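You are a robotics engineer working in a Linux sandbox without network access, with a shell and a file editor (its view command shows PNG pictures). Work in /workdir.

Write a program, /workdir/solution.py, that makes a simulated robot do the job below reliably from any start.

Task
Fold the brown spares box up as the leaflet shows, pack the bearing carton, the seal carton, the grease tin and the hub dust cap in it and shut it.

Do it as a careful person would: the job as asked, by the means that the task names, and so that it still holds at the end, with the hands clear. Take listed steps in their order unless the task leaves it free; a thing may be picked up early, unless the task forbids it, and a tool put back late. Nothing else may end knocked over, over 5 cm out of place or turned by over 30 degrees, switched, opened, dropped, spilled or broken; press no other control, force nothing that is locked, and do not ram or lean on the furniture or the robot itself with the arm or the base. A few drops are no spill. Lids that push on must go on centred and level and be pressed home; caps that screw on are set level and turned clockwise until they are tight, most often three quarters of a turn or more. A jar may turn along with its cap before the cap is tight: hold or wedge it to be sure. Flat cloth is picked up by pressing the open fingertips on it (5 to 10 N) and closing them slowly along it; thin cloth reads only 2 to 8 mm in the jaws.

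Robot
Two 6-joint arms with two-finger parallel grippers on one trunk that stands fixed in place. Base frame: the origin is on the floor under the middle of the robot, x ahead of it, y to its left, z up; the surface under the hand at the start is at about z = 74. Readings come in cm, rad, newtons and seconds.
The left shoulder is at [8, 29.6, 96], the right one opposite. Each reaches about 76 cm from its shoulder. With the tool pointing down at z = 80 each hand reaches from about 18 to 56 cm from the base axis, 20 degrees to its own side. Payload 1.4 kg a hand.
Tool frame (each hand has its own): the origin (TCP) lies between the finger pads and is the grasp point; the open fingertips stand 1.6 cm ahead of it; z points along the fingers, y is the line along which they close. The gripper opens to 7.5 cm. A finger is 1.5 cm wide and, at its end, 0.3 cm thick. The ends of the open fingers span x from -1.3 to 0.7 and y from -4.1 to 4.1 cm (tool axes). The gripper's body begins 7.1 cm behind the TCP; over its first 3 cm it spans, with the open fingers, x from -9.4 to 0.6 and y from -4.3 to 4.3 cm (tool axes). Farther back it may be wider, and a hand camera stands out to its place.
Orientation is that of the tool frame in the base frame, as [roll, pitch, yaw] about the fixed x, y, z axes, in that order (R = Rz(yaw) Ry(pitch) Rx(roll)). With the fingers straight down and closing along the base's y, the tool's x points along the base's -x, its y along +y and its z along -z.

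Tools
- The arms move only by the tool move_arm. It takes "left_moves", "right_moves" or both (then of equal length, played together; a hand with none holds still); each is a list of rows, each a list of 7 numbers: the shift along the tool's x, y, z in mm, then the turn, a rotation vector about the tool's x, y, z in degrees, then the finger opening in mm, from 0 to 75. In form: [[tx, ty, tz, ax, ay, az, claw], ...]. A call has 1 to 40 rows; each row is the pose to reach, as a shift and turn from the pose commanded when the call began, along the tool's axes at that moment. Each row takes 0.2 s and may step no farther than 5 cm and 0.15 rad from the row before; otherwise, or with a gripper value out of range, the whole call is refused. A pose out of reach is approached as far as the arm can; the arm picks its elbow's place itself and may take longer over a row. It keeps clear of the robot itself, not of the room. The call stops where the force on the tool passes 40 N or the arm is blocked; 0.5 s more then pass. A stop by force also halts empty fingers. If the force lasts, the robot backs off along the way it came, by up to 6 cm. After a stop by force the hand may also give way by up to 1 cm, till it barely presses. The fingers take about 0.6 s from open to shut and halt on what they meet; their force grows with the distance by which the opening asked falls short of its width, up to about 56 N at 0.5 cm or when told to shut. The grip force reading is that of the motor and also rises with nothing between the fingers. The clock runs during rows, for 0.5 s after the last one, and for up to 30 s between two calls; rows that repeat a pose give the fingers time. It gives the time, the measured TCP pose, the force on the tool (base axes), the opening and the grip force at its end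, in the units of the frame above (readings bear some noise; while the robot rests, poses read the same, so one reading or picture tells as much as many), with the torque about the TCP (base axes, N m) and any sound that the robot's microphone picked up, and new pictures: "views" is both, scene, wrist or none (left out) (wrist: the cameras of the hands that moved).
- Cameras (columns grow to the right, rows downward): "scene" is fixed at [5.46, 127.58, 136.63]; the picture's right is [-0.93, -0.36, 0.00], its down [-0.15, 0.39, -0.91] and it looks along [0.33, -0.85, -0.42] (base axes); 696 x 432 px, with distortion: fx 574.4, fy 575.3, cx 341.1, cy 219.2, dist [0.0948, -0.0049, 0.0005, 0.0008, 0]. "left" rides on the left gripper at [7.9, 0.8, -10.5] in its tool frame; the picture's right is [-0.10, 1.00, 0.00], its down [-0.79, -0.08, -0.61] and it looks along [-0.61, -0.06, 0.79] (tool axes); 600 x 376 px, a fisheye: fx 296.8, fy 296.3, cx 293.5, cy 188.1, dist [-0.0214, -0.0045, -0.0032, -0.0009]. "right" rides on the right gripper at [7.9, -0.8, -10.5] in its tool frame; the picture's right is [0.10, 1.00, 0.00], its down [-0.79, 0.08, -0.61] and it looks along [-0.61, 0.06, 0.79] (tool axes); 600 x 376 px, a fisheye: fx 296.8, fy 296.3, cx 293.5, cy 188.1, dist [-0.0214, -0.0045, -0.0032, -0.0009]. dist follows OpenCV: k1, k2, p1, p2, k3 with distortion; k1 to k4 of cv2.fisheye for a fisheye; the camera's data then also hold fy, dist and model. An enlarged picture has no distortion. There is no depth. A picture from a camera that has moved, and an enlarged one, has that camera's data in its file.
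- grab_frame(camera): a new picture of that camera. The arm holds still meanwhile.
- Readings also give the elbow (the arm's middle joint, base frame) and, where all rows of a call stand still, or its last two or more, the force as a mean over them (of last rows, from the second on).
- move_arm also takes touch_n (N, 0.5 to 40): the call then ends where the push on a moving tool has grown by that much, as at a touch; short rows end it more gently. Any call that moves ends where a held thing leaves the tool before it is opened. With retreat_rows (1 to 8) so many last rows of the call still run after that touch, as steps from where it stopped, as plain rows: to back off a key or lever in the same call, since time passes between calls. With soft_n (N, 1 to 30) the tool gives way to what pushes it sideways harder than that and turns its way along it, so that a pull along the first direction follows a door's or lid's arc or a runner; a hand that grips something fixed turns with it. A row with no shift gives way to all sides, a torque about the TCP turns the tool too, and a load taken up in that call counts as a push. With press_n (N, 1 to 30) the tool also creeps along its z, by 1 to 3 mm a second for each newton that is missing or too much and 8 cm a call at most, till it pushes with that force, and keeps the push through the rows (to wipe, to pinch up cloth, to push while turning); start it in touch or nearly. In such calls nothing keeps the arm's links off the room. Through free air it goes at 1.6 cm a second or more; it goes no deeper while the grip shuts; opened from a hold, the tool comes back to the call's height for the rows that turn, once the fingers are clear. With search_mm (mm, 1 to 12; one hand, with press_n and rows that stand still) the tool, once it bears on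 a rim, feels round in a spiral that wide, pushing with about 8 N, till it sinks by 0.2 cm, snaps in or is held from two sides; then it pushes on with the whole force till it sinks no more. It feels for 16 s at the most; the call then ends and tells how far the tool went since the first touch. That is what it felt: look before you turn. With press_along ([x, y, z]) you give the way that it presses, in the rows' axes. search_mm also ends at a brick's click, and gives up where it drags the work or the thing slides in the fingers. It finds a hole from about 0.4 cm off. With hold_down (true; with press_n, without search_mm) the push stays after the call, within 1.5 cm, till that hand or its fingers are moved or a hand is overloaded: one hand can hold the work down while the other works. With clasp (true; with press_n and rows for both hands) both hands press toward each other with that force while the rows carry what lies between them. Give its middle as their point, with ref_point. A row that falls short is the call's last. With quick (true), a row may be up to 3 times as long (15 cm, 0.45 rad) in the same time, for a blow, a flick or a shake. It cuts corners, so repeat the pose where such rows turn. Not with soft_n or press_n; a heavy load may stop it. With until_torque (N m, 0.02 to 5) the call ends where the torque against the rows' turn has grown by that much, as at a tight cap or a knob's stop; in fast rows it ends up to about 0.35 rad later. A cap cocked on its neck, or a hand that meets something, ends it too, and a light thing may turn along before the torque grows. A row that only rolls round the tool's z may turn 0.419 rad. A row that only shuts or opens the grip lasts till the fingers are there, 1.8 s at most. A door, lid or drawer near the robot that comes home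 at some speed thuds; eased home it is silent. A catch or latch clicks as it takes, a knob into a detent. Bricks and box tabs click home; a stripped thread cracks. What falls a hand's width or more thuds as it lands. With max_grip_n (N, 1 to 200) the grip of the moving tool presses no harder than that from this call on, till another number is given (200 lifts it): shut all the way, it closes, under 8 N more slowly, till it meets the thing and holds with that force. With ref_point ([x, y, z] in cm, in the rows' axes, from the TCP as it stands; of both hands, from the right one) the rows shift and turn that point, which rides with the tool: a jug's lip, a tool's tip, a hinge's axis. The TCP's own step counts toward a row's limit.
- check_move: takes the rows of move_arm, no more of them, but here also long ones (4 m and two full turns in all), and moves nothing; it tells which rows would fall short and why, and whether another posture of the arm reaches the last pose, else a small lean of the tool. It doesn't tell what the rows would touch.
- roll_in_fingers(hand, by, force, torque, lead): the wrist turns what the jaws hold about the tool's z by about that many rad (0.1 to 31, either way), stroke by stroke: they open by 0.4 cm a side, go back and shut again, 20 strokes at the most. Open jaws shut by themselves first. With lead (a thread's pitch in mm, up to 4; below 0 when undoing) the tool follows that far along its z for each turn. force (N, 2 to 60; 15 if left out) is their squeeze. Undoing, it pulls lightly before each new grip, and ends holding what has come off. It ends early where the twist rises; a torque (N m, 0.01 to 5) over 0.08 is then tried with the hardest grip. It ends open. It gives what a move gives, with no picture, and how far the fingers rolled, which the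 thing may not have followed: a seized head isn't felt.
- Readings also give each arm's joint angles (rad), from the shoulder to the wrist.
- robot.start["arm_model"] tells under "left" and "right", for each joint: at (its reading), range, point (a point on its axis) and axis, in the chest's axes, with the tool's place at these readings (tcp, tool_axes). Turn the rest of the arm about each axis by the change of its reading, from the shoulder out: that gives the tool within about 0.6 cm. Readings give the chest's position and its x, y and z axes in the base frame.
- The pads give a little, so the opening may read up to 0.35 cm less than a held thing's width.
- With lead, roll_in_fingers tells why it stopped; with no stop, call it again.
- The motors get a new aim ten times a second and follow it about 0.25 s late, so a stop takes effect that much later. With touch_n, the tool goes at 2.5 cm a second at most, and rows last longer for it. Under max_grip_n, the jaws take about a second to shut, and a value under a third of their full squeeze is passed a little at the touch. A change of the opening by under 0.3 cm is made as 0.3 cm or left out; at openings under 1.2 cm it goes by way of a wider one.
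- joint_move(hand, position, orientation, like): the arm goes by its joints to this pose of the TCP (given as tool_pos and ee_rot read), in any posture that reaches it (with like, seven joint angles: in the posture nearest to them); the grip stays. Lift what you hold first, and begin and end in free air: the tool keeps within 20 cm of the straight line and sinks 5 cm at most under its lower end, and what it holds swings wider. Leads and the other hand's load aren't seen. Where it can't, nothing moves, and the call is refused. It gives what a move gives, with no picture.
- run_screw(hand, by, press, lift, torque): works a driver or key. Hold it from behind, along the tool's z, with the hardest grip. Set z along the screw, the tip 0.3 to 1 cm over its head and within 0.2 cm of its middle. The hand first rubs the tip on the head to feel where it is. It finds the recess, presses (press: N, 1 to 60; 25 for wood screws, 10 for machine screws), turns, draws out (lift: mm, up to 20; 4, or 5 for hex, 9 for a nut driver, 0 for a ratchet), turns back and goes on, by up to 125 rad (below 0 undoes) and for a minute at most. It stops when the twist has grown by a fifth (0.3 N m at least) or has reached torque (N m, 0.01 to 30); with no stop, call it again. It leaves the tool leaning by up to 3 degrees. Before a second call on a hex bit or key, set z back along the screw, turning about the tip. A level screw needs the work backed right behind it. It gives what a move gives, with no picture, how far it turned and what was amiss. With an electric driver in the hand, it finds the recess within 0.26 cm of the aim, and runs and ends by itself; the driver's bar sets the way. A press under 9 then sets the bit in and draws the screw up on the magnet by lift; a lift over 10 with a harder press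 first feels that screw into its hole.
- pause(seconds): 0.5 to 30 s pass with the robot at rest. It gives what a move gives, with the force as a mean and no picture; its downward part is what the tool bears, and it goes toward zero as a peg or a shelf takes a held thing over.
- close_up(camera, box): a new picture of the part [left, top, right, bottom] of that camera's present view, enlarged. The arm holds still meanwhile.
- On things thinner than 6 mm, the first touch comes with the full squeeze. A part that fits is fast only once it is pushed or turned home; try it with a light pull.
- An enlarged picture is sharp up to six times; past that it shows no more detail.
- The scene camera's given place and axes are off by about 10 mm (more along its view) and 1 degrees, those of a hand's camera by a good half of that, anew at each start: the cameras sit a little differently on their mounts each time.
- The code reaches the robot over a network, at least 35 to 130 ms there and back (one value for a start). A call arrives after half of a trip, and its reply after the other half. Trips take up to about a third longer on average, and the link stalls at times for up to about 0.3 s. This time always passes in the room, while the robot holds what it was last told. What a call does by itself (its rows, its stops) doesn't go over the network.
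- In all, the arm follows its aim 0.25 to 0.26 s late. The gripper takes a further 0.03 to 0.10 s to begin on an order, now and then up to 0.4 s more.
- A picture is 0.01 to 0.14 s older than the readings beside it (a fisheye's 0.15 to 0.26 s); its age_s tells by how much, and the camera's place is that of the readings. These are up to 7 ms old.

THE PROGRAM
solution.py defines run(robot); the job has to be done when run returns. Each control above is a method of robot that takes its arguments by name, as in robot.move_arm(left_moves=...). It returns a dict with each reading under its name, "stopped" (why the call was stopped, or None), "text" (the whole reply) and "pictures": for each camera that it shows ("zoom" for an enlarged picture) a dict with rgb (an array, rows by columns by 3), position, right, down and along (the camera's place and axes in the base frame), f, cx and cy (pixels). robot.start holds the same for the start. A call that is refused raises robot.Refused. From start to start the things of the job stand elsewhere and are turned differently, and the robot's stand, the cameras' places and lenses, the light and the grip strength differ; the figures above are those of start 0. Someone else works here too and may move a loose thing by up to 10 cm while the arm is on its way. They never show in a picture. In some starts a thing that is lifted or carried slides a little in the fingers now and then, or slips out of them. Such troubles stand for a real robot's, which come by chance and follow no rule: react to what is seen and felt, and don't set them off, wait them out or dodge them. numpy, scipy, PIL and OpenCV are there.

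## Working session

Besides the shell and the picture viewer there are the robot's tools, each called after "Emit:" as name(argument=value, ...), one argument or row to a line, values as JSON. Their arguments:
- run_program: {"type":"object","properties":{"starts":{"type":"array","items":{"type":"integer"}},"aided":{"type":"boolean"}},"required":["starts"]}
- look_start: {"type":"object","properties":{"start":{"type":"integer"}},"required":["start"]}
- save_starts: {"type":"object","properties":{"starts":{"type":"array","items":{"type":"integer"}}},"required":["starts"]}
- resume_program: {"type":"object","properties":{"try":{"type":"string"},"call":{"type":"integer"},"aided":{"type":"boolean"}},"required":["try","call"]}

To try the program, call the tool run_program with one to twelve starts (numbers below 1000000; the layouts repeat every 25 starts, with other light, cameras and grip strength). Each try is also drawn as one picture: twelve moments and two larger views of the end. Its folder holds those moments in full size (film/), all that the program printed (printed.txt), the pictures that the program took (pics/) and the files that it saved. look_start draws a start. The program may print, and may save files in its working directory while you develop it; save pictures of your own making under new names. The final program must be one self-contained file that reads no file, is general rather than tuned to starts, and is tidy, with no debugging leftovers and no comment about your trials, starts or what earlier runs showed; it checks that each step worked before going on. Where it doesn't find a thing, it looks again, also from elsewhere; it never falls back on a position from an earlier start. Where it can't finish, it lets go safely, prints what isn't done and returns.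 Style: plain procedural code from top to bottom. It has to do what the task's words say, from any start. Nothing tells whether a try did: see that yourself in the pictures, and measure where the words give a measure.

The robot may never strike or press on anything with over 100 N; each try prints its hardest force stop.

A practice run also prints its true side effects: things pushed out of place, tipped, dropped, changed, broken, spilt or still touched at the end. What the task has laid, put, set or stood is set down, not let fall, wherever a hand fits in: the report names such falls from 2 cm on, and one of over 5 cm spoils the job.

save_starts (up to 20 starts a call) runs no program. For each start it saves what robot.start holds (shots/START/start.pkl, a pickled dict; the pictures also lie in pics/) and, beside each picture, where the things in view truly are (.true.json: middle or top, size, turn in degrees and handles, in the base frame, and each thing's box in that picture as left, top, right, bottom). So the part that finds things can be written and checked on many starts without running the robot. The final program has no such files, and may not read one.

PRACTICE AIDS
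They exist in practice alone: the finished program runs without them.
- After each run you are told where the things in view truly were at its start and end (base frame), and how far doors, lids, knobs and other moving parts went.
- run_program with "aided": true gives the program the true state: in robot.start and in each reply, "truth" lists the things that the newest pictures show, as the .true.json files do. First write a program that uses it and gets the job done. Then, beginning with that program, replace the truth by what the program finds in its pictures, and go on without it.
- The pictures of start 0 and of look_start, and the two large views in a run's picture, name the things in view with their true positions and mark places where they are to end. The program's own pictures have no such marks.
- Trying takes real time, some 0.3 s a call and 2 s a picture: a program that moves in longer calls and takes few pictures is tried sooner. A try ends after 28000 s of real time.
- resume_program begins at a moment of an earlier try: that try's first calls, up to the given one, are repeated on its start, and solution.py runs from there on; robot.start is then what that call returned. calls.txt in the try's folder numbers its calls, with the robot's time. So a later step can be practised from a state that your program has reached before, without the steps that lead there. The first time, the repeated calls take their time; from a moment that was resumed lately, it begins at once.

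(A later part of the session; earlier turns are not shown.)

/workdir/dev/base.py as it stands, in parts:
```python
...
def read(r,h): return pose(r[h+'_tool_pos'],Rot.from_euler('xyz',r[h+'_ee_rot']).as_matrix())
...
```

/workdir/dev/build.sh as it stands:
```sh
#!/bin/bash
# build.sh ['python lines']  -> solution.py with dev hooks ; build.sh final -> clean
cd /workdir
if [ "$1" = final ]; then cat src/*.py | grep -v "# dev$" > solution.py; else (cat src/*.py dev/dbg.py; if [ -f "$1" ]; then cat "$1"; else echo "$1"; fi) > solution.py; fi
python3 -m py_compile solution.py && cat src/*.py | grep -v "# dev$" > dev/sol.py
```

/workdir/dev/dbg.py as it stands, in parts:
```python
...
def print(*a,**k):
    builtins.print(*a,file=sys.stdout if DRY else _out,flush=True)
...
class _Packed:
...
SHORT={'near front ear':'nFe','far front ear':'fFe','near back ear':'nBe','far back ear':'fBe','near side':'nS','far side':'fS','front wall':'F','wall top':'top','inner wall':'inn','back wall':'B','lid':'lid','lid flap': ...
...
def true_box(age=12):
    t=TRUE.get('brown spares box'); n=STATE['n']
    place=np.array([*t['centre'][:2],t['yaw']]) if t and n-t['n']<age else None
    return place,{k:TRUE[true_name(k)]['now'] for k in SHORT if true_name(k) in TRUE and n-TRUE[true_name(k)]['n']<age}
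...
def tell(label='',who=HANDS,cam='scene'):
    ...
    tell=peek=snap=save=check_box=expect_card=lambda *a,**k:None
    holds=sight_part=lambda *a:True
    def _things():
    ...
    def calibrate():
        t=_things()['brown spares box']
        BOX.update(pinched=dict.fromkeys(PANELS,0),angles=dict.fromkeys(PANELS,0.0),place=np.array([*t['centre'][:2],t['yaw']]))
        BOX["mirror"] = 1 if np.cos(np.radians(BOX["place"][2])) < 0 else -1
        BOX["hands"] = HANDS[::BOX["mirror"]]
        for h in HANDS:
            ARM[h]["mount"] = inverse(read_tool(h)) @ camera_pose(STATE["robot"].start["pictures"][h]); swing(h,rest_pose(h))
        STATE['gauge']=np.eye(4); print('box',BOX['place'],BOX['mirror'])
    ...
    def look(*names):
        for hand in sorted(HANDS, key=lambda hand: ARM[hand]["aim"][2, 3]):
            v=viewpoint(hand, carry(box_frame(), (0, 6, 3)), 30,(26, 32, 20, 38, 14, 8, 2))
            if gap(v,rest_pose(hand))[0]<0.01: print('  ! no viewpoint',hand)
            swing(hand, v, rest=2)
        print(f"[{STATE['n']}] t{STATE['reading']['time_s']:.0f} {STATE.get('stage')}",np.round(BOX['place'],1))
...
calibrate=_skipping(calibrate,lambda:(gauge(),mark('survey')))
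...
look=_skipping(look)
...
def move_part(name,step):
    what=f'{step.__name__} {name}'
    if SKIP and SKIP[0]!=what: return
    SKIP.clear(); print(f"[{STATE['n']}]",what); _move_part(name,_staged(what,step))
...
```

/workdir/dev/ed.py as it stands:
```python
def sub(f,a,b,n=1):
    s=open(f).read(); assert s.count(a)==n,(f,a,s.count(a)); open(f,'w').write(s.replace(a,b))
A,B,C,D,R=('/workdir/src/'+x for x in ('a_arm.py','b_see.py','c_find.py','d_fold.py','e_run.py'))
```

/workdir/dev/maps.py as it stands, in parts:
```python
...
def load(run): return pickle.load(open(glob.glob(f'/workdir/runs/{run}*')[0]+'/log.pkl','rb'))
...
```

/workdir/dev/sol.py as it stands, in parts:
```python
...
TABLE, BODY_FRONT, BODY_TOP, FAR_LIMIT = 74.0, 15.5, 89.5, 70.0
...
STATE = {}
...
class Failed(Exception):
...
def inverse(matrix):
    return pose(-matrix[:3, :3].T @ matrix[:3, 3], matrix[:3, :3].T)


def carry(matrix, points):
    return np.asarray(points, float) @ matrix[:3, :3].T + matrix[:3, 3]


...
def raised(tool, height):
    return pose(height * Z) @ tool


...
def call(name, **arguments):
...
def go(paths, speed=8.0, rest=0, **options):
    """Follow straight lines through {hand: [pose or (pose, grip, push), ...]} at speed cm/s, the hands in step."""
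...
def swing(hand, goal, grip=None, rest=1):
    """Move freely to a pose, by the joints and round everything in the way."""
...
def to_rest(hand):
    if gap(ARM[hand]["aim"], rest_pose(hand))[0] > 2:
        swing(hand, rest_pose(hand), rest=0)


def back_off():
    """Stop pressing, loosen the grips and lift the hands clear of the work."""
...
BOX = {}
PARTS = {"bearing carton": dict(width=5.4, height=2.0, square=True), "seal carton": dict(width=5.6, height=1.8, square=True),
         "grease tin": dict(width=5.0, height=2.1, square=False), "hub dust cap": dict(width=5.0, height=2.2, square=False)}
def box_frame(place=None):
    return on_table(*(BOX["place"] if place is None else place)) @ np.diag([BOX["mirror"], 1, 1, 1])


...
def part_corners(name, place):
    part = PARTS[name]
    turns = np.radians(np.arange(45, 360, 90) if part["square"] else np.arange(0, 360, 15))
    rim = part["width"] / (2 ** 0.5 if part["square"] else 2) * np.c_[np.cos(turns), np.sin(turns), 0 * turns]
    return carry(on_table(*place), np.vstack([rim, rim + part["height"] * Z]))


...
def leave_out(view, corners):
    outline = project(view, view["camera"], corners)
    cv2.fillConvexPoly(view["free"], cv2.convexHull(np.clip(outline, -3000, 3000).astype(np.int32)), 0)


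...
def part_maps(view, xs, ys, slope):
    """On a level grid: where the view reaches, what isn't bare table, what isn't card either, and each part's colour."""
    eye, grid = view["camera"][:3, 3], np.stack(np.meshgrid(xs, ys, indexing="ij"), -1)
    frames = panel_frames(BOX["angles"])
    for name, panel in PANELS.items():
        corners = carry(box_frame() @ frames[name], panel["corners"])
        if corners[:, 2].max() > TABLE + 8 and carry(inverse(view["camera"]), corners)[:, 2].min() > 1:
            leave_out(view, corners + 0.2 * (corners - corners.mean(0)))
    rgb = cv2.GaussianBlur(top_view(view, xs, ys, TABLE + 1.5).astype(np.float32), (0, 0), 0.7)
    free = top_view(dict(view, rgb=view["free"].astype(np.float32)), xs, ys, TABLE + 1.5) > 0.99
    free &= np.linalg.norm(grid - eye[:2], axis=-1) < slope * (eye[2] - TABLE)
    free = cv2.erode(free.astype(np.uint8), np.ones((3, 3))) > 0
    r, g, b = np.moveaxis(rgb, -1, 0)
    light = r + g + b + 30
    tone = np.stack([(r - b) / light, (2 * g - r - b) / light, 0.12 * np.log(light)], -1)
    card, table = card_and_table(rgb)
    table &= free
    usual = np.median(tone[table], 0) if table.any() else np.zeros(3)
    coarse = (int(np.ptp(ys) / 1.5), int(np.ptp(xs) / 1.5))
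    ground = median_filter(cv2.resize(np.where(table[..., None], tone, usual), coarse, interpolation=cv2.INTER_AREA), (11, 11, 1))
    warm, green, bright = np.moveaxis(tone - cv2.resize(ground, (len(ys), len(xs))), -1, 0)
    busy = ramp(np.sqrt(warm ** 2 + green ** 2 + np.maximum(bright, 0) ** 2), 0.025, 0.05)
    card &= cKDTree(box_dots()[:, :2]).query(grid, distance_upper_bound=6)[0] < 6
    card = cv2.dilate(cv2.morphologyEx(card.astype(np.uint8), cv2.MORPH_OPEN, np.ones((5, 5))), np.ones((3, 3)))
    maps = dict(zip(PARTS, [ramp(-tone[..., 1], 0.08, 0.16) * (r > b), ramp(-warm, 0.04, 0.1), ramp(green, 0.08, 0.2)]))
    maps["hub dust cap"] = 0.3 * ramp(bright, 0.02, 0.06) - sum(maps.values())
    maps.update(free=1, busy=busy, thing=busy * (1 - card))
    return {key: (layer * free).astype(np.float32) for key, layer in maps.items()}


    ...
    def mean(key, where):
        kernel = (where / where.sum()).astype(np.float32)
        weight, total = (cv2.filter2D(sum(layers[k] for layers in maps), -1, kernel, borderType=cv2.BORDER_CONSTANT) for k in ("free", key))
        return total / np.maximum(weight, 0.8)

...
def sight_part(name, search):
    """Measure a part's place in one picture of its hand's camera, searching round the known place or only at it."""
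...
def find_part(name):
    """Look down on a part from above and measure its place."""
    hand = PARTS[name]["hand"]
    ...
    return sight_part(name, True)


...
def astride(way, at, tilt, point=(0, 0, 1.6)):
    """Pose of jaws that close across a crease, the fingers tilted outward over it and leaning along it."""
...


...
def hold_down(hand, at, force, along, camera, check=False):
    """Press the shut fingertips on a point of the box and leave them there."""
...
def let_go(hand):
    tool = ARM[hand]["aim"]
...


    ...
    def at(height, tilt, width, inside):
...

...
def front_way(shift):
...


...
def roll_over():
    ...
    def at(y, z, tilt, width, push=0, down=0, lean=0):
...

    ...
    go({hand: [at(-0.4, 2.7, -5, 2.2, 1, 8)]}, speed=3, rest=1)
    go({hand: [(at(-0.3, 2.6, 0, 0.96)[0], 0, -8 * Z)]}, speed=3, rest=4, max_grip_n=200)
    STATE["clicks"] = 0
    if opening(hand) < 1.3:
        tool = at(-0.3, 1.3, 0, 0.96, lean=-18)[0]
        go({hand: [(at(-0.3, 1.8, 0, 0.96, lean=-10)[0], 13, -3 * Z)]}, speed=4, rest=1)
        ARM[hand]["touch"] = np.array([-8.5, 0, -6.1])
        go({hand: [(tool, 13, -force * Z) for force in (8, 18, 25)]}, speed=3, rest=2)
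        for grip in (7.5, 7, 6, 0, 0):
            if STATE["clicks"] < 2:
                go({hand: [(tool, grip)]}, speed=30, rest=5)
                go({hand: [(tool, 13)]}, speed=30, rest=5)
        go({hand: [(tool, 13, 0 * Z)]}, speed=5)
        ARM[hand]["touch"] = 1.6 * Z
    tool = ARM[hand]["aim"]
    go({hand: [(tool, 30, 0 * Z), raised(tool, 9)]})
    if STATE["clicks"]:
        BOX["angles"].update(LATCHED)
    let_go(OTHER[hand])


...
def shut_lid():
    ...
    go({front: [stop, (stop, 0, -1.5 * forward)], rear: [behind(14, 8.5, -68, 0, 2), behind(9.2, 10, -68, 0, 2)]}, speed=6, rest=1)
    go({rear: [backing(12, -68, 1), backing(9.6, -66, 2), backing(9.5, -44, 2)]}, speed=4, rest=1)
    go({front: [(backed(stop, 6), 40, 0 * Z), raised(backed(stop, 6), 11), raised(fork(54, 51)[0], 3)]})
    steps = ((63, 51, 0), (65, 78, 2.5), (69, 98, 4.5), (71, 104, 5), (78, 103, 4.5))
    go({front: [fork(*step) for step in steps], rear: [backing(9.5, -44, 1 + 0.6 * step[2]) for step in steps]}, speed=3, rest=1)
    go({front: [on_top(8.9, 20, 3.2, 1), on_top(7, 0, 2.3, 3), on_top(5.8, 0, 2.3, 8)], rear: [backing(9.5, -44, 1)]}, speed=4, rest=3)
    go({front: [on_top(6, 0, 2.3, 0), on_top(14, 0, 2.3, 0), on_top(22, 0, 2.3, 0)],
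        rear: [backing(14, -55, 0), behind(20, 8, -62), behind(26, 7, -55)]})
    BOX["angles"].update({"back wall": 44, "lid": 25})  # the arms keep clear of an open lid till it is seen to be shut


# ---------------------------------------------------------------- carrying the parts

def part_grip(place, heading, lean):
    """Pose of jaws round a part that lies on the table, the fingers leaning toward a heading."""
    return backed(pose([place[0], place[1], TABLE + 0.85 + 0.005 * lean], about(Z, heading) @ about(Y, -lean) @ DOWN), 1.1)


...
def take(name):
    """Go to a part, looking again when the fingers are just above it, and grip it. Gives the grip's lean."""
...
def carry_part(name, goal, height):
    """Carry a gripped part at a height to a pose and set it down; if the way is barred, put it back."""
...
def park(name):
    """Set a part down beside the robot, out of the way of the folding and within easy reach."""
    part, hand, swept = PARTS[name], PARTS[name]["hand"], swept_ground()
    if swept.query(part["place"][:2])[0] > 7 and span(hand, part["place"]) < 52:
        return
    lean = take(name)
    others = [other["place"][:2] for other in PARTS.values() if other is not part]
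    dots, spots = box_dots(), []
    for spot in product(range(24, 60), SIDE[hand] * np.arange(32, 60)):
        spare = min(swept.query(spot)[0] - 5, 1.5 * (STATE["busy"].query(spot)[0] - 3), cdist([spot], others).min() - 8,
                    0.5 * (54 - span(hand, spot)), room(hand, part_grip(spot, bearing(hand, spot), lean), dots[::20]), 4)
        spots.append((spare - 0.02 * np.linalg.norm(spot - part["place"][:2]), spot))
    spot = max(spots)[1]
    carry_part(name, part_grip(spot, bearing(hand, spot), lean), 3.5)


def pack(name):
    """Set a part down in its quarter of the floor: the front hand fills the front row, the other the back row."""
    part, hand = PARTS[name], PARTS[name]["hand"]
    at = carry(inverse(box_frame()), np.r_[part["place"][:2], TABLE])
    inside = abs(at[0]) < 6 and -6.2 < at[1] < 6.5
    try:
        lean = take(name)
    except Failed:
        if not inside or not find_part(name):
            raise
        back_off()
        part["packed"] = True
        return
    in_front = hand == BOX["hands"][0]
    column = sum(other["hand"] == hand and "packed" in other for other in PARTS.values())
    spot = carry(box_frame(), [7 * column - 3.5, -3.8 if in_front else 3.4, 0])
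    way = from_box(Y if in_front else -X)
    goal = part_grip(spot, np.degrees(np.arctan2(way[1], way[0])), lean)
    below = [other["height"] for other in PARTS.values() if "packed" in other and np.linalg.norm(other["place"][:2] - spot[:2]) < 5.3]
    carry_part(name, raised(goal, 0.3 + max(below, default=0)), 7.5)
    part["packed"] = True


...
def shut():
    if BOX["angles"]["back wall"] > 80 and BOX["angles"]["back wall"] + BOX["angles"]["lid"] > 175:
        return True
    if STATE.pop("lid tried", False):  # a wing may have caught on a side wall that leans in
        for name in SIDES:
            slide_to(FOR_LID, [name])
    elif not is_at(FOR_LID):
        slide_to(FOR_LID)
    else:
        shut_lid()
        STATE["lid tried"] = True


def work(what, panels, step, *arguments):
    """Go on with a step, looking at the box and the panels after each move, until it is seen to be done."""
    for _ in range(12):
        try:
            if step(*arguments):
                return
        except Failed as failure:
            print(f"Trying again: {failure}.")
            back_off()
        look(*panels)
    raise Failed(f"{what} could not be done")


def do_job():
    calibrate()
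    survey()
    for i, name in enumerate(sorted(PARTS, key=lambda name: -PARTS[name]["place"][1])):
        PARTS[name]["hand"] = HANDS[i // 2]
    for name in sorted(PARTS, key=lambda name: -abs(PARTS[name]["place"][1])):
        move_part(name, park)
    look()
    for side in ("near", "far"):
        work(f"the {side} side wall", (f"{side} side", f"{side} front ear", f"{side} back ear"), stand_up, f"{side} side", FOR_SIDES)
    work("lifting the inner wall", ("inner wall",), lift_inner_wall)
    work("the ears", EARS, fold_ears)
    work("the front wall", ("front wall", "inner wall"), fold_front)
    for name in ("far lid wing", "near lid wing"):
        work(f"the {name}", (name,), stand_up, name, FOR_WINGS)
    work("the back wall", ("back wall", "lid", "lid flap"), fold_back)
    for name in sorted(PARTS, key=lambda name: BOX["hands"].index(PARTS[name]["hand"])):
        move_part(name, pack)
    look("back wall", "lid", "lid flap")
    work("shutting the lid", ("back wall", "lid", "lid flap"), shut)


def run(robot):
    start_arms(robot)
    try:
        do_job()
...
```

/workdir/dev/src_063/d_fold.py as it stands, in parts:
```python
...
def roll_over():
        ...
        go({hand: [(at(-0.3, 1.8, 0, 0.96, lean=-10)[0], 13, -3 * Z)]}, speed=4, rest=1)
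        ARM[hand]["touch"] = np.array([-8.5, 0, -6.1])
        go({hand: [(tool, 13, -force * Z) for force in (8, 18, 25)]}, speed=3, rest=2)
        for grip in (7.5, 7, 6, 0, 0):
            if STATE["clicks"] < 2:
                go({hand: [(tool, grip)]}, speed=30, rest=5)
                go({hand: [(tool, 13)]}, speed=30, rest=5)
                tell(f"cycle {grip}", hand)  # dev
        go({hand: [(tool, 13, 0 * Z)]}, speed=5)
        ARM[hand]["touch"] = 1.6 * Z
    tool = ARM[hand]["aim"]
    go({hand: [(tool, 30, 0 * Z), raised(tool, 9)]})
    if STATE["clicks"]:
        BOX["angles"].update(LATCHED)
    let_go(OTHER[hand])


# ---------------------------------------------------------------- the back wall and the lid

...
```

```bash
cd /workdir && python3 - <<'E'
import pickle,glob
for r in ('062_start10','063_start21'):
    d=pickle.load(open(f'runs/{r}/marks.pkl','rb'))
    print(r,[(k,v['STATE']['stage'][:14]) for k,v in d['marks'].items() if k>250])
E
dev/L 062_start10 326 343; dev/ang 062_start10 'wall top' 300; head -3 runs/062_start10/calls.txt; sed -n 325,345p runs/062_start10/calls.txt | cut -c1-100
```

```text
062_start10 [(257, 'the ears'), (285, 'the ears'), (301, 'the front wall'), (321, 'the front wall'), (346, 'the far lid wi'), (356, 'the far lid wi'), (374, 'the far lid wi'), (389, 'the near lid w'), (407, 'the near lid w'), (422, 'the back wall'), (432, 'the back wall'), (450, 'the back wall'), (475, 'pack grease ti'), (496, 'pack hub dust '), (510, 'pack bearing c'), (526, 'pack seal cart'), (544, 'shutting the l'), (561, 'shutting the l')]
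063_start21 [(253, 'the ears'), (269, 'the front wall'), (289, 'the front wall'), (314, 'the far lid wi'), (324, 'the far lid wi'), (342, 'the far lid wi'), (357, 'the near lid w'), (376, 'the near lid w'), (391, 'the back wall'), (401, 'the back wall'), (420, 'the back wall'), (445, 'pack bearing c'), (460, 'pack seal cart'), (474, 'pack grease ti'), (489, 'pack hub dust '), (507, 'shutting the l'), (524, 'shutting the l')]
326 t774 l 5 tip 1.9 3.0 1.4 aim 1.5 2.8 1.3 rot 0 -0 0 F -1 -0 3 o 0.0 q 0.61 0.78 1.71 0.31 1.26 0.79 
327 t777 l 8 tip 2.2 3.1 -0.1 aim 1.5 2.8 0.3 rot 1 -1 0 F 2 2 25 o 0.0 q 0.61 0.81 1.72 0.29 1.27 0.79 
328 t780 r 12 tip 4.6 -10.4 5.3 aim 4.0 -10.4 5.2 rot 0 -1 -0 F -5 -4 -1 o 5.03 q 0.02 0.87 1.62 0.90 0.65 -0.38 
329 t785 r 18 tip 4.5 -8.1 3.0 aim 4.0 -8.5 3.3 rot 0 -1 -0 F 0 0 -0 o 2.12 q 0.28 0.69 1.76 0.65 1.18 0.01 stopped in row 18 (right hand): the held thing left the tool
330 t787 l 9 tip 2.1 3.4 -0.2 aim 1.5 2.8 0.3 rot 1 -1 0 F 0 1 25 o 0.0 q 0.61 0.81 1.72 0.28 1.26 0.79 
330 t787 r 9 tip 4.4 -8.2 2.4 aim 4.0 -8.3 2.7 rot 0 -1 -0 F 6 -2 10 o 2.1 q 0.40 0.71 1.70 0.70 1.44 0.12 
331 t789 r 7 tip 4.4 -8.7 2.2 aim 4.0 -8.8 2.4 rot -1 -1 -0 F 5 -2 10 o 0.82 q 0.43 0.72 1.69 0.72 1.54 0.15 
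333 t791 r 5 tip 4.1 -8.6 0.8 aim 4.0 -8.8 1.6 rot 1 -0 0 F 7 1 1 o 1.3 q 0.41 0.91 1.45 0.92 1.49 0.13 
334 t794 r 11 tip 4.7 -8.6 1.0 aim 4.0 -8.8 1.1 rot -0 -2 0 F 5 2 25 o 1.32 q 0.40 1.07 1.20 1.18 1.47 0.11 
335 t796 r 6 tip 4.8 -8.8 1.0 aim 4.0 -8.8 1.1 rot -0 -2 -2 F 4 1 25 o 0.93 q 0.40 1.07 1.20 1.19 1.48 0.09 
336 t798 r 6 tip 4.8 -9.0 0.9 aim 4.0 -8.8 1.1 rot -0 -2 -1 F 4 1 25 o 1.35 q 0.40 1.07 1.20 1.19 1.48 0.09 
338 t799 r 4 tip 4.5 -8.9 1.4 aim 4.0 -8.8 1.1 rot -0 -1 -1 F -0 1 5 o 1.32 q 0.40 1.06 1.20 1.19 1.48 0.09 
339 t802 r 7 tip 3.6 -9.0 9.8 aim 4.0 -8.8 10.1 rot 0 1 -0 F -0 0 -4 o 3.02 q 0.39 0.92 1.08 1.40 1.48 0.10 
340 t804 l 10 tip 1.9 6.0 7.0 aim 1.5 5.8 7.6 rot 1 -1 -0 F -5 -6 -2 o 0.0 q 0.55 0.59 1.77 0.47 1.25 0.74 
341 t805 l 0 tip 2.0 6.4 6.9 aim 1.5 5.8 7.6 rot 1 -1 0 F -2 -3 -3 o 0.0 q 0.55 0.59 1.77 0.47 1.24 0.73 
342 t809 l 14 tip 8.8 17.7 25.1 aim 8.8 17.6 24.9 rot -0 0 -0 F -4 -4 3 o 0.0 q 0.72 -0.09 1.80 1.05 1.55 -0.10 
343 t810 r 0 tip 3.6 -9.1 10.2 aim 4.0 -8.8 10.1 rot 0 1 -0 F -8 1 -1 o 3.02 q 0.39 0.92 1.08 1.41 1.48 0.10 
1 2.4 s move_arm
2 5.0 s move_arm
3 8.8 s move_arm
325 772.7 s move_arm
326 774.3 s move_arm
327 776.6 s move_arm
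328 779.6 s move_arm
329 784.6 s move_arm
330 787.0 s move_arm
331 789.1 s move_arm
332 789.1 s grab_frame
333 791.3 s move_arm
334 794.1 s move_arm
335 795.9 s move_arm
336 797.8 s move_arm
337 797.8 s grab_frame
338 799.3 s move_arm
339 801.9 s move_arm
340 804.5 s move_arm
341 805.4 s joint_move
342 809.0 s move_arm
343 809.8 s joint_move
344 813.6 s move_arm
345 813.7 s grab_frameTraceback (most recent call last):
  File "/workdir/dev/ang", line 5, in <module>
    a,b=(int(sys.argv[3]),int(sys.argv[4])) if len(sys.argv)>3 else (0,9999)
                              ~~~~~~~~^^^
IndexError: list index out of range
```

```bash
cd /workdir && cat > dev/e20.py <<'E'
RESUME=("062_start10",321)
def top(label):
    call('grab_frame',camera='scene'); a=true_box(1)[1]
    print(STATE['n'],label,{SHORT[k]:v for k,v in a.items() if k in('wall top','inner wall','front wall')})
_ro=roll_over
def roll_over():
    _ro(); top('after')
    way=front_way(0); hand=way['hand']
    for x,force in ((0,15),(0,25),(4.7,25),(-4.7,25)):
        tool=astride(way,np.array([x,-8.75,5.6]),-8)
        swing(hand,raised(tool,5),0)
        go({hand:[raised(tool,0.8)]},speed=5,rest=1)
        go({hand:[tool]+[(tool,0,-s*force*Z) for s in (0.3,0.6,1)]},speed=3,rest=2); top(f'press {x} {force}'); tell('p',hand)
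        go({hand:[(tool,0)]},rest=15); top('held')
        go({hand:[(tool,0,0*Z),raised(tool,4)]},speed=5); top('released')
    raise KeyboardInterrupt
E
dev/build.sh dev/e20.py
```

```text
(no output)
```

Emit:
resume_program(
  try="062_start10",
  call=321,
  aided=true,
)

```text
start 10: the program ran to its end; ended at 860 s after 61 calls; force stops 1, the hardest at 40 N; side effects: none; picture: runs/065_start10/film.png
truly, at the start (base frame, cm): brown spares box middle [42.0, 8.5, 74.1], turned 19.0 degrees; bearing carton middle [31.8, 48.5, 75.0], turned 52.0 degrees; brown spares box inside top [41.9, 8.7, 74.3], turned 19.0 degrees; seal carton middle [52.9, 36.5, 74.9], turned 179.0 degrees; grease tin middle [66.2, -22.8, 75.1], turned 162.0 degrees; hub dust cap middle [46.9, -35.7, 75.1], turned -52.0 degrees; brown spares box lid middle [34.6, 30.4, 74.1], turned to 0.0 degrees (shut 90.0, open 0.0); brown spares box back wall middle [38.2, 19.7, 74.1], turned to -0.0 degrees (shut 90.0, open 0.0); brown spares box left lid wing middle [24.7, 27.5, 74.1], turned to 0.0 degrees (shut 90.0, open 0.0); brown spares box right lid wing middle [44.2, 34.1, 74.1], turned to 0.0 degrees (shut 90.0, open 0.0); brown spares box left back ear middle [27.5, 16.0, 74.1], turned to 0.0 degrees (shut 90.0, open 0.0); brown spares box right back ear middle [48.9, 23.3, 74.1], turned to 0.0 degrees (shut 90.0, open 0.0); brown spares box lid flap middle [31.1, 40.7, 74.1], turned to 0.0 degrees (shut 90.0, open 0.0); brown spares box left side middle [31.3, 4.9, 74.1], turned to 0.0 degrees (shut 90.0, open 0.0); brown spares box right side middle [52.7, 12.2, 74.1], turned to 0.0 degrees (shut 90.0, open 0.0); brown spares box front wall middle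 [45.8, -2.7, 74.1], turned to -0.0 degrees (shut 90.0, open 0.0)
truly, at the end (base frame, cm): brown spares box middle [41.0, -4.7, 74.2], turned 13.0 degrees; bearing carton middle [31.8, 52.9, 75.0], turned 43.0 degrees; brown spares box inside top [41.0, -4.5, 74.3], turned 13.0 degrees; seal carton middle [46.9, 49.4, 74.9], turned -156.0 degrees; grease tin middle [54.8, -31.5, 75.1], turned 153.0 degrees; hub dust cap middle [47.5, -37.4, 75.1], turned -54.0 degrees; brown spares box wall top middle [43.0, -13.3, 79.5], turned to 82.5 degrees (shut 90.0, open 0.0); brown spares box left back ear middle [33.4, 2.3, 76.9], turned to 94.8 degrees (shut 90.0, open 0.0); brown spares box right front ear middle [48.6, -12.0, 76.9], turned to 89.6 degrees (shut 90.0, open 0.0); brown spares box inner wall middle [42.9, -12.9, 76.9], turned to 96.7 degrees (shut 90.0, open 0.0); brown spares box front wall middle [43.1, -13.6, 76.8], turned to 89.5 degrees (shut 90.0, open 0.0); brown spares box right back ear middle [44.7, 5.0, 76.9], turned to 93.7 degrees (shut 90.0, open 0.0); brown spares box back wall middle [38.3, 6.8, 74.2], turned to -0.1 degrees (shut 90.0, open 0.0); brown spares box left side middle [32.5, -6.7, 76.8], turned to 88.9 degrees (shut 90.0, open 0.0); brown spares box right side middle [49.5, -2.7, 76.8], turned to 88.9 degrees (shut 90.0, open 0.0); brown spares box left front ear middle [37.4, -14.6, 76.9], turned to 89.6 degrees (shut 90.0, open 0.0)
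truly, parts that move: brown spares box lid turns from 90 (shut) to 0 (open) degrees: 0 at the start, -0.2 to 0.5 on the way, -0.1 at the end; brown spares box back wall turns from 90 (shut) to 0 (open) degrees: -0 at the start, -0.7 to 0.2 on the way, -0.1 at the end; brown spares box left lid wing turns from 90 (shut) to 0 (open) degrees: 0 at the start, 0 to 0.2 on the way, 0.2 at the end; brown spares box right lid wing turns from 90 (shut) to 0 (open) degrees: 0 at the start, 0 to 0.2 on the way, 0.1 at the end; brown spares box left back ear turns from 90 (shut) to 0 (open) degrees: 0 at the start, -34.4 to 162.2 on the way, 94.8 at the end; brown spares box right back ear turns from 90 (shut) to 0 (open) degrees: 0 at the start, -44.2 to 160.4 on the way, 93.7 at the end; brown spares box lid flap turns from 90 (shut) to 0 (open) degrees: 0 at the start, 0 to 0.2 on the way, 0.1 at the end; brown spares box left side turns from 90 (shut) to 0 (open) degrees: 0 at the start, 0 to 149.6 on the way, 88.9 at the end
```

```bash
cd /workdir && cut -c1-170 runs/065_start10/out.txt
```

```text
    check right [0.1 0.2 0.2] gain 263
cut short: stopped in row 1 (right hand): the held thing left the tool; the commanded pose is now the measured one
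    (333) pinched: box 41.0,-4.7,13 fBe=94 fS=89 F=91 top=57 inn=122 | r tip(4.5 -8.8 2.2) F(-0 -0 -7) o0.82
    (338) cycle 7.5: box 41.0,-4.7,13 fBe=94 fS=89 F=90 top=69 inn=109 | r tip(-5.8 -8.6 5.4) F(-0 -0 -25) o1.32
  ~ 340 heard: click, click
    (341) cycle 7: box 41.0,-4.7,13 fBe=94 fS=89 F=90 top=83 inn=96 | r tip(-5.8 -8.6 5.2) F(-0 0 -25) o1.35
345 after {'F': 89.5, 'top': 82.6, 'inn': 96.6}
350 press 0 15 {'F': 89.5, 'top': 82.6, 'inn': 96.6}
    (351) p: box 41.0,-4.7,13 fBe=94 fS=89 | r tip(0.3 -8.9 5.5) F(0 1 -17) o0.0
353 held {'F': 89.5, 'top': 82.6, 'inn': 96.6}
355 released {'F': 89.5, 'top': 82.6, 'inn': 96.6}
359 press 0 25 {'F': 89.6, 'top': 82.6, 'inn': 96.6}
    (360) p: box 41.0,-4.7,13 fBe=94 fS=89 | r tip(0.5 -8.8 5.2) F(0 1 -26) o0.0
362 held {'F': 89.6, 'top': 82.6, 'inn': 96.6}
364 released {'F': 89.5, 'top': 82.6, 'inn': 96.6}
368 press 4.7 25 {'F': 89.7, 'top': 82.6, 'inn': 96.6}
    (369) p: box 41.0,-4.7,13 fBe=94 fS=89 | r tip(5.2 -8.8 5.3) F(1 1 -28) o0.0
371 held {'F': 89.8, 'top': 82.6, 'inn': 96.6}
373 released {'F': 89.5, 'top': 82.5, 'inn': 96.7}
377 press -4.7 25 {'F': 89.5, 'top': 82.5, 'inn': 96.7}
    (378) p: box 41.0,-4.7,13 fBe=94 fS=89 | r tip(-4.4 -9.0 5.2) F(0 1 -27) o0.0
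380 held {'F': 89.5, 'top': 82.5, 'inn': 96.7}
382 released {'F': 89.5, 'top': 82.5, 'inn': 96.7}
stopped at the front wall 382
calls 382 t 860 cpu 2
```

```bash
cd /workdir && python3 - <<'E'
src=open('src/d_fold.py').read()
a=src.index('def roll_over'); b=src.index('# ---------------------------------------------------------------- the back wall')
f=src[a:b].replace('''        go({hand: [(tool, 13, 0 * Z)]}, speed=5)
''','''        top('clicked')
        for grip in (7.5, 6, 0):
            go({hand: [(tool, grip)]}, speed=30, rest=5); top(f'shut {grip}')
            go({hand: [(tool, 13)]}, speed=30, rest=5); top(f'open {grip}')
        go({hand: [(tool, 20)]}, speed=30, rest=5); top('wide')
        go({hand: [(tool, 20, -30*Z)]}, speed=3, rest=5); top('30 N')
        go({hand: [(tool, 13, 0 * Z)]}, speed=5)
''')
e=open('dev/e20.py').read().replace('_ro=roll_over',f+'_ro=roll_over').replace('for x,force in ((0,15),(0,25),(4.7,25),(-4.7,25)):','for x,y,force in ((0,-8.5,25),(0,-8.3,25)):').replace('[x,-8.75,5.6]','[x,y,5.6]')
open('dev/e21.py','w').write(e)
E
dev/build.sh dev/e21.py
```

```text
(no output)
```

Emit:
resume_program(
  try="062_start10",
  call=321,
  aided=true,
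)

```text
start 10: the program ran to its end; ended at 847 s after 56 calls; force stops 0; side effects: none; picture: runs/066_start10/film.png
truly, at the start (base frame, cm): brown spares box middle [42.0, 8.5, 74.1], turned 19.0 degrees; bearing carton middle [31.8, 48.5, 75.0], turned 52.0 degrees; brown spares box inside top [41.9, 8.7, 74.3], turned 19.0 degrees; seal carton middle [52.9, 36.5, 74.9], turned 179.0 degrees; grease tin middle [66.2, -22.8, 75.1], turned 162.0 degrees; hub dust cap middle [46.9, -35.7, 75.1], turned -52.0 degrees; brown spares box lid middle [34.6, 30.4, 74.1], turned to 0.0 degrees (shut 90.0, open 0.0); brown spares box back wall middle [38.2, 19.7, 74.1], turned to -0.0 degrees (shut 90.0, open 0.0); brown spares box left lid wing middle [24.7, 27.5, 74.1], turned to 0.0 degrees (shut 90.0, open 0.0); brown spares box right lid wing middle [44.2, 34.1, 74.1], turned to 0.0 degrees (shut 90.0, open 0.0); brown spares box left back ear middle [27.5, 16.0, 74.1], turned to 0.0 degrees (shut 90.0, open 0.0); brown spares box right back ear middle [48.9, 23.3, 74.1], turned to 0.0 degrees (shut 90.0, open 0.0); brown spares box lid flap middle [31.1, 40.7, 74.1], turned to 0.0 degrees (shut 90.0, open 0.0); brown spares box left side middle [31.3, 4.9, 74.1], turned to 0.0 degrees (shut 90.0, open 0.0); brown spares box right side middle [52.7, 12.2, 74.1], turned to 0.0 degrees (shut 90.0, open 0.0); brown spares box front wall middle [45.8, -2.7, 74.1], turned to -0.0 degrees (shut 90.0, open 0.0)
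truly, at the end (base frame, cm): brown spares box middle [41.5, -7.6, 74.1], turned 11.0 degrees; bearing carton middle [31.8, 52.9, 75.0], turned 43.0 degrees; brown spares box inside top [41.4, -7.4, 74.3], turned 11.0 degrees; seal carton middle [46.9, 49.4, 74.9], turned -156.0 degrees; grease tin middle [54.8, -31.5, 75.1], turned 153.0 degrees; hub dust cap middle [47.5, -37.4, 75.1], turned -54.0 degrees; brown spares box wall top middle [43.1, -16.3, 79.5], turned to 90.3 degrees (shut 90.0, open 0.0); brown spares box left back ear middle [34.2, -0.2, 76.8], turned to 94.4 degrees (shut 90.0, open 0.0); brown spares box inner wall middle [43.1, -15.9, 76.8], turned to 88.9 degrees (shut 90.0, open 0.0); brown spares box back wall middle [39.2, 4.0, 74.1], turned to 0.0 degrees (shut 90.0, open 0.0); brown spares box front wall middle [43.2, -16.6, 76.8], turned to 89.5 degrees (shut 90.0, open 0.0); brown spares box right back ear middle [45.5, 2.0, 76.8], turned to 93.3 degrees (shut 90.0, open 0.0); brown spares box right front ear middle [48.8, -15.2, 76.8], turned to 89.6 degrees (shut 90.0, open 0.0); brown spares box left front ear middle [37.5, -17.4, 76.8], turned to 89.6 degrees (shut 90.0, open 0.0); brown spares box right side middle [50.0, -6.0, 76.8], turned to 89.3 degrees (shut 90.0, open 0.0); brown spares box left side middle [32.9, -9.2, 76.8], turned to 89.3 degrees (shut 90.0, open 0.0)
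truly, parts that move: brown spares box lid turns from 90 (shut) to 0 (open) degrees: 0 at the start, -0.1 to 0 on the way, -0.1 at the end; brown spares box back wall turns from 90 (shut) to 0 (open) degrees: -0 at the start, -0 to 0.1 on the way, 0 at the end; brown spares box left lid wing turns from 90 (shut) to 0 (open) degrees: 0 at the start, 0 to 0.2 on the way, 0.2 at the end; brown spares box right lid wing turns from 90 (shut) to 0 (open) degrees: 0 at the start, 0 to 0 on the way, 0 at the end; brown spares box left back ear turns from 90 (shut) to 0 (open) degrees: 0 at the start, 0 to 94.9 on the way, 94.4 at the end; brown spares box right back ear turns from 90 (shut) to 0 (open) degrees: 0 at the start, 0 to 93.8 on the way, 93.3 at the end; brown spares box lid flap turns from 90 (shut) to 0 (open) degrees: 0 at the start, 0 to 0.1 on the way, 0.1 at the end; brown spares box left side turns from 90 (shut) to 0 (open) degrees: 0 at the start, 0 to 89.4 on the way, 89.3 at the end
```

```bash
cd /workdir && cut -c1-170 runs/066_start10/out.txt
```

```text
    check right [ 0.   0.2 -0.2] gain 313
cut short: stopped in row 18 (right hand): the held thing left the tool; the commanded pose is now the measured one
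    (332) pinched: box 41.0,-4.7,13 fBe=94 fS=89 F=91 top=57 inn=123 | r tip(4.4 -8.7 2.3) F(-0 -0 -9) o0.8
  ~ 336 heard: click, click
    (337) cycle 7.5: box 41.0,-4.7,13 fBe=94 fS=89 F=90 top=82 inn=98 | r tip(-5.8 -8.7 5.2) F(0 0 -25) o1.35
338 clicked {'F': 89.6, 'top': 81.6, 'inn': 98.3}
340 shut 7.5 {'F': 89.6, 'top': 82.0, 'inn': 98.4}
342 open 7.5 {'F': 90.0, 'top': 83.8, 'inn': 96.6}
344 shut 6 {'F': 89.6, 'top': 84.6, 'inn': 95.9}
346 open 6 {'F': 89.9, 'top': 88.7, 'inn': 91.8}
348 shut 0 {'F': 89.5, 'top': 89.6, 'inn': 90.9}
350 open 0 {'F': 89.5, 'top': 90.8, 'inn': 88.8}
352 wide {'F': 89.5, 'top': 91.3, 'inn': 89.0}
354 30 N {'F': 89.5, 'top': 91.3, 'inn': 89.0}
358 after {'F': 89.5, 'top': 90.5, 'inn': 88.8}
363 press 0 25 {'F': 89.5, 'top': 90.5, 'inn': 88.8}
    (364) p: box 41.0,-4.7,13 fBe=94 top=90 inn=89 | r tip(0.3 -8.8 5.2) F(0 1 -27) o0.0
366 held {'F': 89.5, 'top': 90.5, 'inn': 88.8}
368 released {'F': 89.5, 'top': 90.4, 'inn': 88.9}
372 press 0 25 {'F': 89.5, 'top': 90.4, 'inn': 88.9}
    (373) p: box 41.5,-7.6,11 fBe=93 top=90 inn=89 | r tip(2.3 -9.0 0.5) F(1 -1 -8) o0.0
375 held {'F': 89.5, 'top': 90.3, 'inn': 88.9}
377 released {'F': 89.5, 'top': 90.3, 'inn': 88.9}
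stopped at the front wall 377
calls 377 t 847 cpu 2
```

```bash
cd /workdir && cat > /tmp/f.py <<'E'
import pickle,glob,numpy as np,sys
rows=[]
for r in sorted(glob.glob('runs/06[123]_start*/log.pkl')):
    d=pickle.load(open(r,'rb')); L=[e for e in d['log'] if e['name']=='move_arm']
    for i,e in enumerate(L):
        if e['args'].get('max_grip_n')==20 and len((e['args'].get('left_moves') or e['args'].get('right_moves')))>=6 and i+3<len(L):
            h='left' if 'left_moves' in e['args'] else 'right'
            g=e['args'][h+'_moves'][-1][6]
            if g<30: continue
            F=[np.linalg.norm(x['r'][h+'_wrist_force']) for x in L[i-1:i+4]]
            st=[('force' in (x['r']['stopped'] or '')) for x in L[i-1:i+4]]
            rows.append((r[5:16],e['n'],h[0],round(g),np.round(F).astype(int),st))
    for e in L:
        if 'force on' in (e['r']['stopped'] or ''): print(r[5:16],e['n'],e['r']['stopped'][:40])
rows.sort(key=lambda x:-x[4][:2].max())
for x in rows[:22]: print(*x[:5],'STOP' if any(x[5]) else '')
print(len(rows),np.percentile([x[4][1] for x in rows],[5,25,50,75,95]))
print([ (x[0],x[1],x[4].tolist()) for x in rows[22:] if any(x[5])])
E
python3 /tmp/f.py
```

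```text
061_start10 188 stopped in row 6 (left hand): the force 
062_start10 151 stopped in row 3 (left hand): the force 
062_start16 137 stopped in row 5 (right hand): the force
063_start13 183 stopped in row 6 (left hand): the force 
063_start20 200 stopped in row 6 (right hand): the force
061_start3/ 229 l 49 [27 25 25 26 28] 
061_start5/ 251 l 49 [27 24 24 24 27] 
062_start10 241 r 44 [27 25 23 28 28] 
061_start10 245 r 49 [26 24 22 26 26] 
061_start3/ 381 l 38 [26 25 25 28 29] 
061_start5/ 269 l 49 [26 24 23 22 27] 
061_start8/ 210 l 49 [26 24 24 26 26] 
061_start8/ 360 l 38 [26 24 24 28 28] 
062_start11 135 r 46 [26 24 23 27 28] 
062_start19 258 l 44 [26 24 25 25 27] 
062_start19 277 l 44 [26 23 26 26 28] 
062_start6/ 212 r 44 [26 23 25 26 27] 
062_start6/ 365 r 38 [26 22 23 28 28] 
063_start13 392 r 38 [26 24 24 27 27] 
063_start14 140 r 46 [26 23 24 27 28] 
061_start10 262 r 49 [25 24 22 27 27] 
061_start11 263 l 49 [25 23 22 26 26] 
061_start5/ 420 l 38 [25 24 24 27 26] 
061_start7/ 266 l 49 [25 24 23 25 24] 
061_start7/ 416 l 38 [25 23 24 27 27] 
061_start8/ 120 r 46 [25 22 24 26 27] 
061_start9/ 161 r 46 [25 25 25 26 27] 
163 [18. 20. 21. 23. 24.]
[('062_start16', 137, [25, 2, 3, 4, 6]), ('062_start10', 149, [23, 23, 25, 0, 4]), ('061_start10', 185, [21, 19, 24, 24, 2]), ('063_start20', 197, [20, 21, 24, 24, 3]), ('063_start13', 180, [19, 19, 24, 25, 4])]
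```

```bash
cd /workdir && find . -iname '*leaf*' | head; ls runs | head -8; ls runs/00[12]*/ runs/00[12]*/pics | head -50
```

```text
003_start1
004_start0
005_start18
006_start1
007_start5
008_start5
009_start8
010_start8ls: cannot access 'runs/00[12]*/': No such file or directory
ls: cannot access 'runs/00[12]*/pics': No such file or directory
```

```bash
cd /workdir && ls runs/003_start1 runs/003_start1/pics runs/004_start0/pics | head -40; python3 - <<'E'
import glob,json
for f in sorted(glob.glob('runs/00[3-9]*/pics/*zoom*.png'))[:12]: print(f)
E
```

```text
runs/003_start1:
calls.txt
film
film.png
pics
printed.txt
solution.py

runs/003_start1/pics:
000_left.json
000_left.png
000_right.json
000_right.png
000_scene.json
000_scene.png
001_zoom.json
001_zoom.png
002_zoom.json
002_zoom.png
003_zoom.json
003_zoom.png
004_zoom.json
004_zoom.png
005_zoom.json
005_zoom.png
006_zoom.json
006_zoom.png

runs/004_start0/pics:
000_left.json
000_left.png
000_right.json
000_right.png
000_scene.json
000_scene.png
010_right.json
010_right.png
011_left.json
011_left.png
012_zoom.json
runs/003_start1/pics/001_zoom.png
runs/003_start1/pics/002_zoom.png
runs/003_start1/pics/003_zoom.png
runs/003_start1/pics/004_zoom.png
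runs/003_start1/pics/005_zoom.png
runs/003_start1/pics/006_zoom.png
runs/004_start0/pics/012_zoom.png
runs/006_start1/pics/003_zoom.png
runs/006_start1/pics/004_zoom.png
runs/006_start1/pics/005_zoom.png
runs/006_start1/pics/006_zoom.png
runs/006_start1/pics/007_zoom.png
```

```bash
cd /workdir && python3 - <<'E'
import cv2,numpy as np
ims=[cv2.imread(f'runs/003_start1/pics/00{i}_zoom.png') for i in range(1,7)]
ims=[cv2.resize(i,(int(i.shape[1]*260/i.shape[0]),260)) for i in ims]
W=max(sum(i.shape[1] for i in ims[:3]),sum(i.shape[1] for i in ims[3:]))
o=np.zeros((520,W,3),np.uint8)
for r in range(2):
    x=0
    for i in ims[3*r:3*r+3]: o[260*r:260*r+260,x:x+i.shape[1]]=i; x+=i.shape[1]
cv2.imwrite('/tmp/a.png',o)
E
```

```text
(no output)
```

View /tmp/a.png

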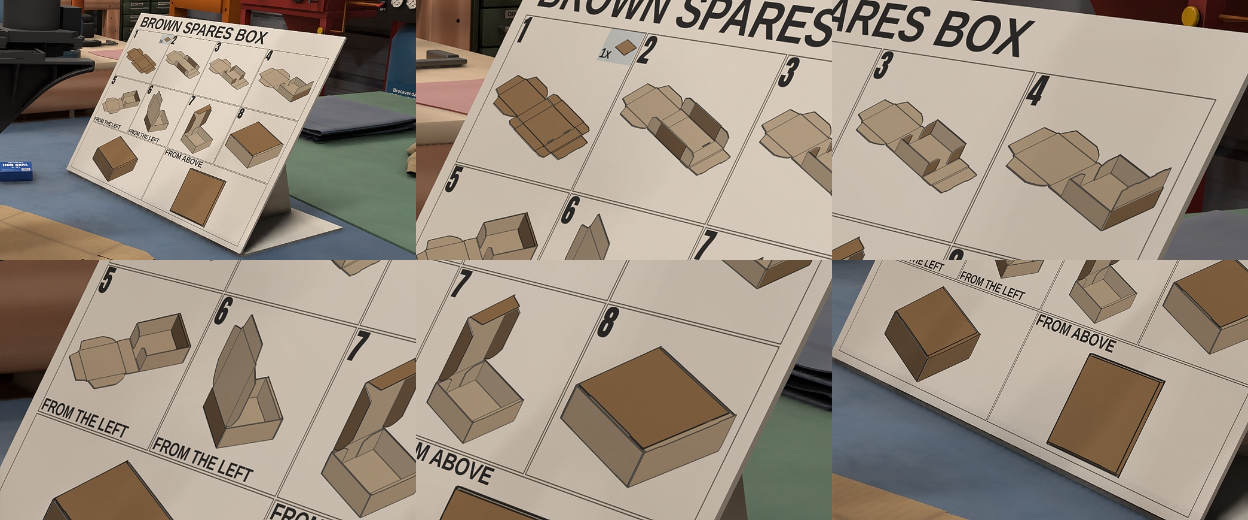

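```bash
cd /workdir && grep -h '  park' runs/06[123]_start*/out.txt | awk '{print $(NF-2), $(NF-3)}' | sed 's/\[//' | awk '{v=($1 ~ /^[-0-9.]+$/ && $1<5)?$1:$2; print v}' | sort -n | head -5 | xargs; python3 - <<'E'
import sys; sys.path.insert(0,'/workdir/dev')
from ed import *
sub(D,'''        for grip in (7.5, 7, 6, 0, 0):
            if STATE["clicks"] < 2:
                go({hand: [(tool, grip)]}, speed=30, rest=5)
                go({hand: [(tool, 13)]}, speed=30, rest=5)
                tell(f"cycle {grip}", hand)  # dev
''','''        seating = 2  # strokes of the jaws that follow the clicks and work the tabs right down
        for grip in (7.5, 7, 6, 0, 0, 0):
            if seating:
                clicked = STATE["clicks"] >= 2
                go({hand: [(tool, 0 if clicked else grip)]}, speed=30, rest=5)
                go({hand: [(tool, 13)]}, speed=30, rest=5)
                seating -= clicked
                tell(f"cycle {grip}", hand)  # dev
''')
sub(D,'''    BOX["angles"].update({"back wall": 44, "lid": 25})  # the arms keep clear of an open lid till it is seen to be shut
''','''    BOX["angles"].update({"back wall": 44, "lid": 25})  # the arms keep clear of an open lid till it is seen to be shut


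def press_lid():
    front, rear = BOX["hands"]
    to_rest(rear)
    hold_down(front, (0, -6.3, 5.8), 10, -Z, X)
    let_go(front)
''')
sub(C,'''            leave_out(view, corners + 0.2 * (corners - corners.mean(0)))
''','''            leave_out(view, corners + 0.2 * (corners - corners.mean(0)))
    for name, part in PARTS.items():
        if "packed" in part:
            leave_out(view, part_corners(name, part["place"]))
''')
sub(R,'''    at = carry(inverse(box_frame()), np.r_[part["place"][:2], TABLE])
    inside = abs(at[0]) < 6 and -6.2 < at[1] < 6.5
    try:
        lean = take(name)
    except Failed:
        if not inside or not find_part(name):
            raise
        back_off()
        part["packed"] = True
        return
''','''    try:
        lean = take(name)
    except Failed:
        back_off()
        if not (is_inside(name) and find_part(name) and is_inside(name)):
            raise
        part["packed"] = True
        return
''')
sub(R,'''def pack(name):''','''def is_inside(name):
    x, y, _ = carry(inverse(box_frame()), np.r_[PARTS[name]["place"][:2], TABLE])
    return abs(x) < 6 and -6.2 < y < 6.5


def pack(name):''')
sub(R,'''    carry_part(name, raised(goal, 0.3 + max(below, default=0)), 7.5)
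''','''    carry_part(name, raised(goal, 0.3 + max(below, default=0)), 7.5)
    keep = part["place"].copy(); print("  packed?", name, sight_part(name, False), is_inside(name), find_part(name), is_inside(name)); part["place"] = keep  # dev
''')
sub(R,'''    if BOX["angles"]["back wall"] > 80 and BOX["angles"]["back wall"] + BOX["angles"]["lid"] > 175:
        return True
    if STATE.pop("lid tried", False):''','''    back, lid = BOX["angles"]["back wall"], BOX["angles"]["lid"]
    if back > 80 and back + lid > 175:
        return True
    if back > 70 and back + lid > 162:  # the flap is in, but not yet home
        press_lid()
    elif STATE.pop("lid tried", False):''')
sub(R,'''            if step(*arguments):
                return
        except Failed as failure:
            print(f"Trying again: {failure}.")
            back_off()
        look(*panels)
''','''            if step(*arguments):
                return
            look(*panels)
        except Failed as failure:
            print(f"Trying again: {failure}.")
            back_off()
            look(*panels)
''')
sub(R,'''def do_job():
    calibrate()
''','''def fold_box():
    calibrate()
''')
sub(R,'''fold_back)
    for name in sorted(PARTS, key=lambda name: BOX["hands"].index(PARTS[name]["hand"])):
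        move_part(name, pack)
    look(''','''fold_back)


def pack_parts():
    for name in sorted(PARTS, key=lambda name: BOX["hands"].index(PARTS[name]["hand"])):
        move_part(name, pack)


def shut_box():
    look(''')
sub(R,'''    try:
        do_job()
        print("The box is folded, packed and shut.")
    except Failed as failure:
        print(f"Not finished: {failure}.")
''','''    to_do = {"folding the box": fold_box, "packing the parts": pack_parts, "shutting the box": shut_box}
    try:
        for what in list(to_do):
            to_do[what]()
            del to_do[what]
        print("The box is folded, packed and shut.")
    except Failed as failure:
        print(f"Not done: {', '.join(to_do)}, because {failure}.")
''')
sub('/workdir/dev/dbg.py',"    holds=sight_part=lambda *a:True","    holds=sight_part=lambda *a:True")
E
dev/dry 16 | grep -E '!|Try|Not|Err|route|calls|packed|File' | grep -v rail; dev/build.sh ''
```

```text
1.7 1.7 2.1 2.6 2.7
  packed? bearing carton True True True True
  packed? seal carton True True True True
  packed? grease tin True True True True
  packed? hub dust cap True True True True
The box is folded, packed and shut.
calls 374 t 1066 cpu 33
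```

```bash
cd /workdir && cat > dev/e22.py <<'E'
_shut_box=shut_box
def shut_box():
    _shut_box(); tell('shut'); press_lid(); look("back wall","lid","lid flap")
E
dev/build.sh dev/e22.py
```

```text
(no output)
```

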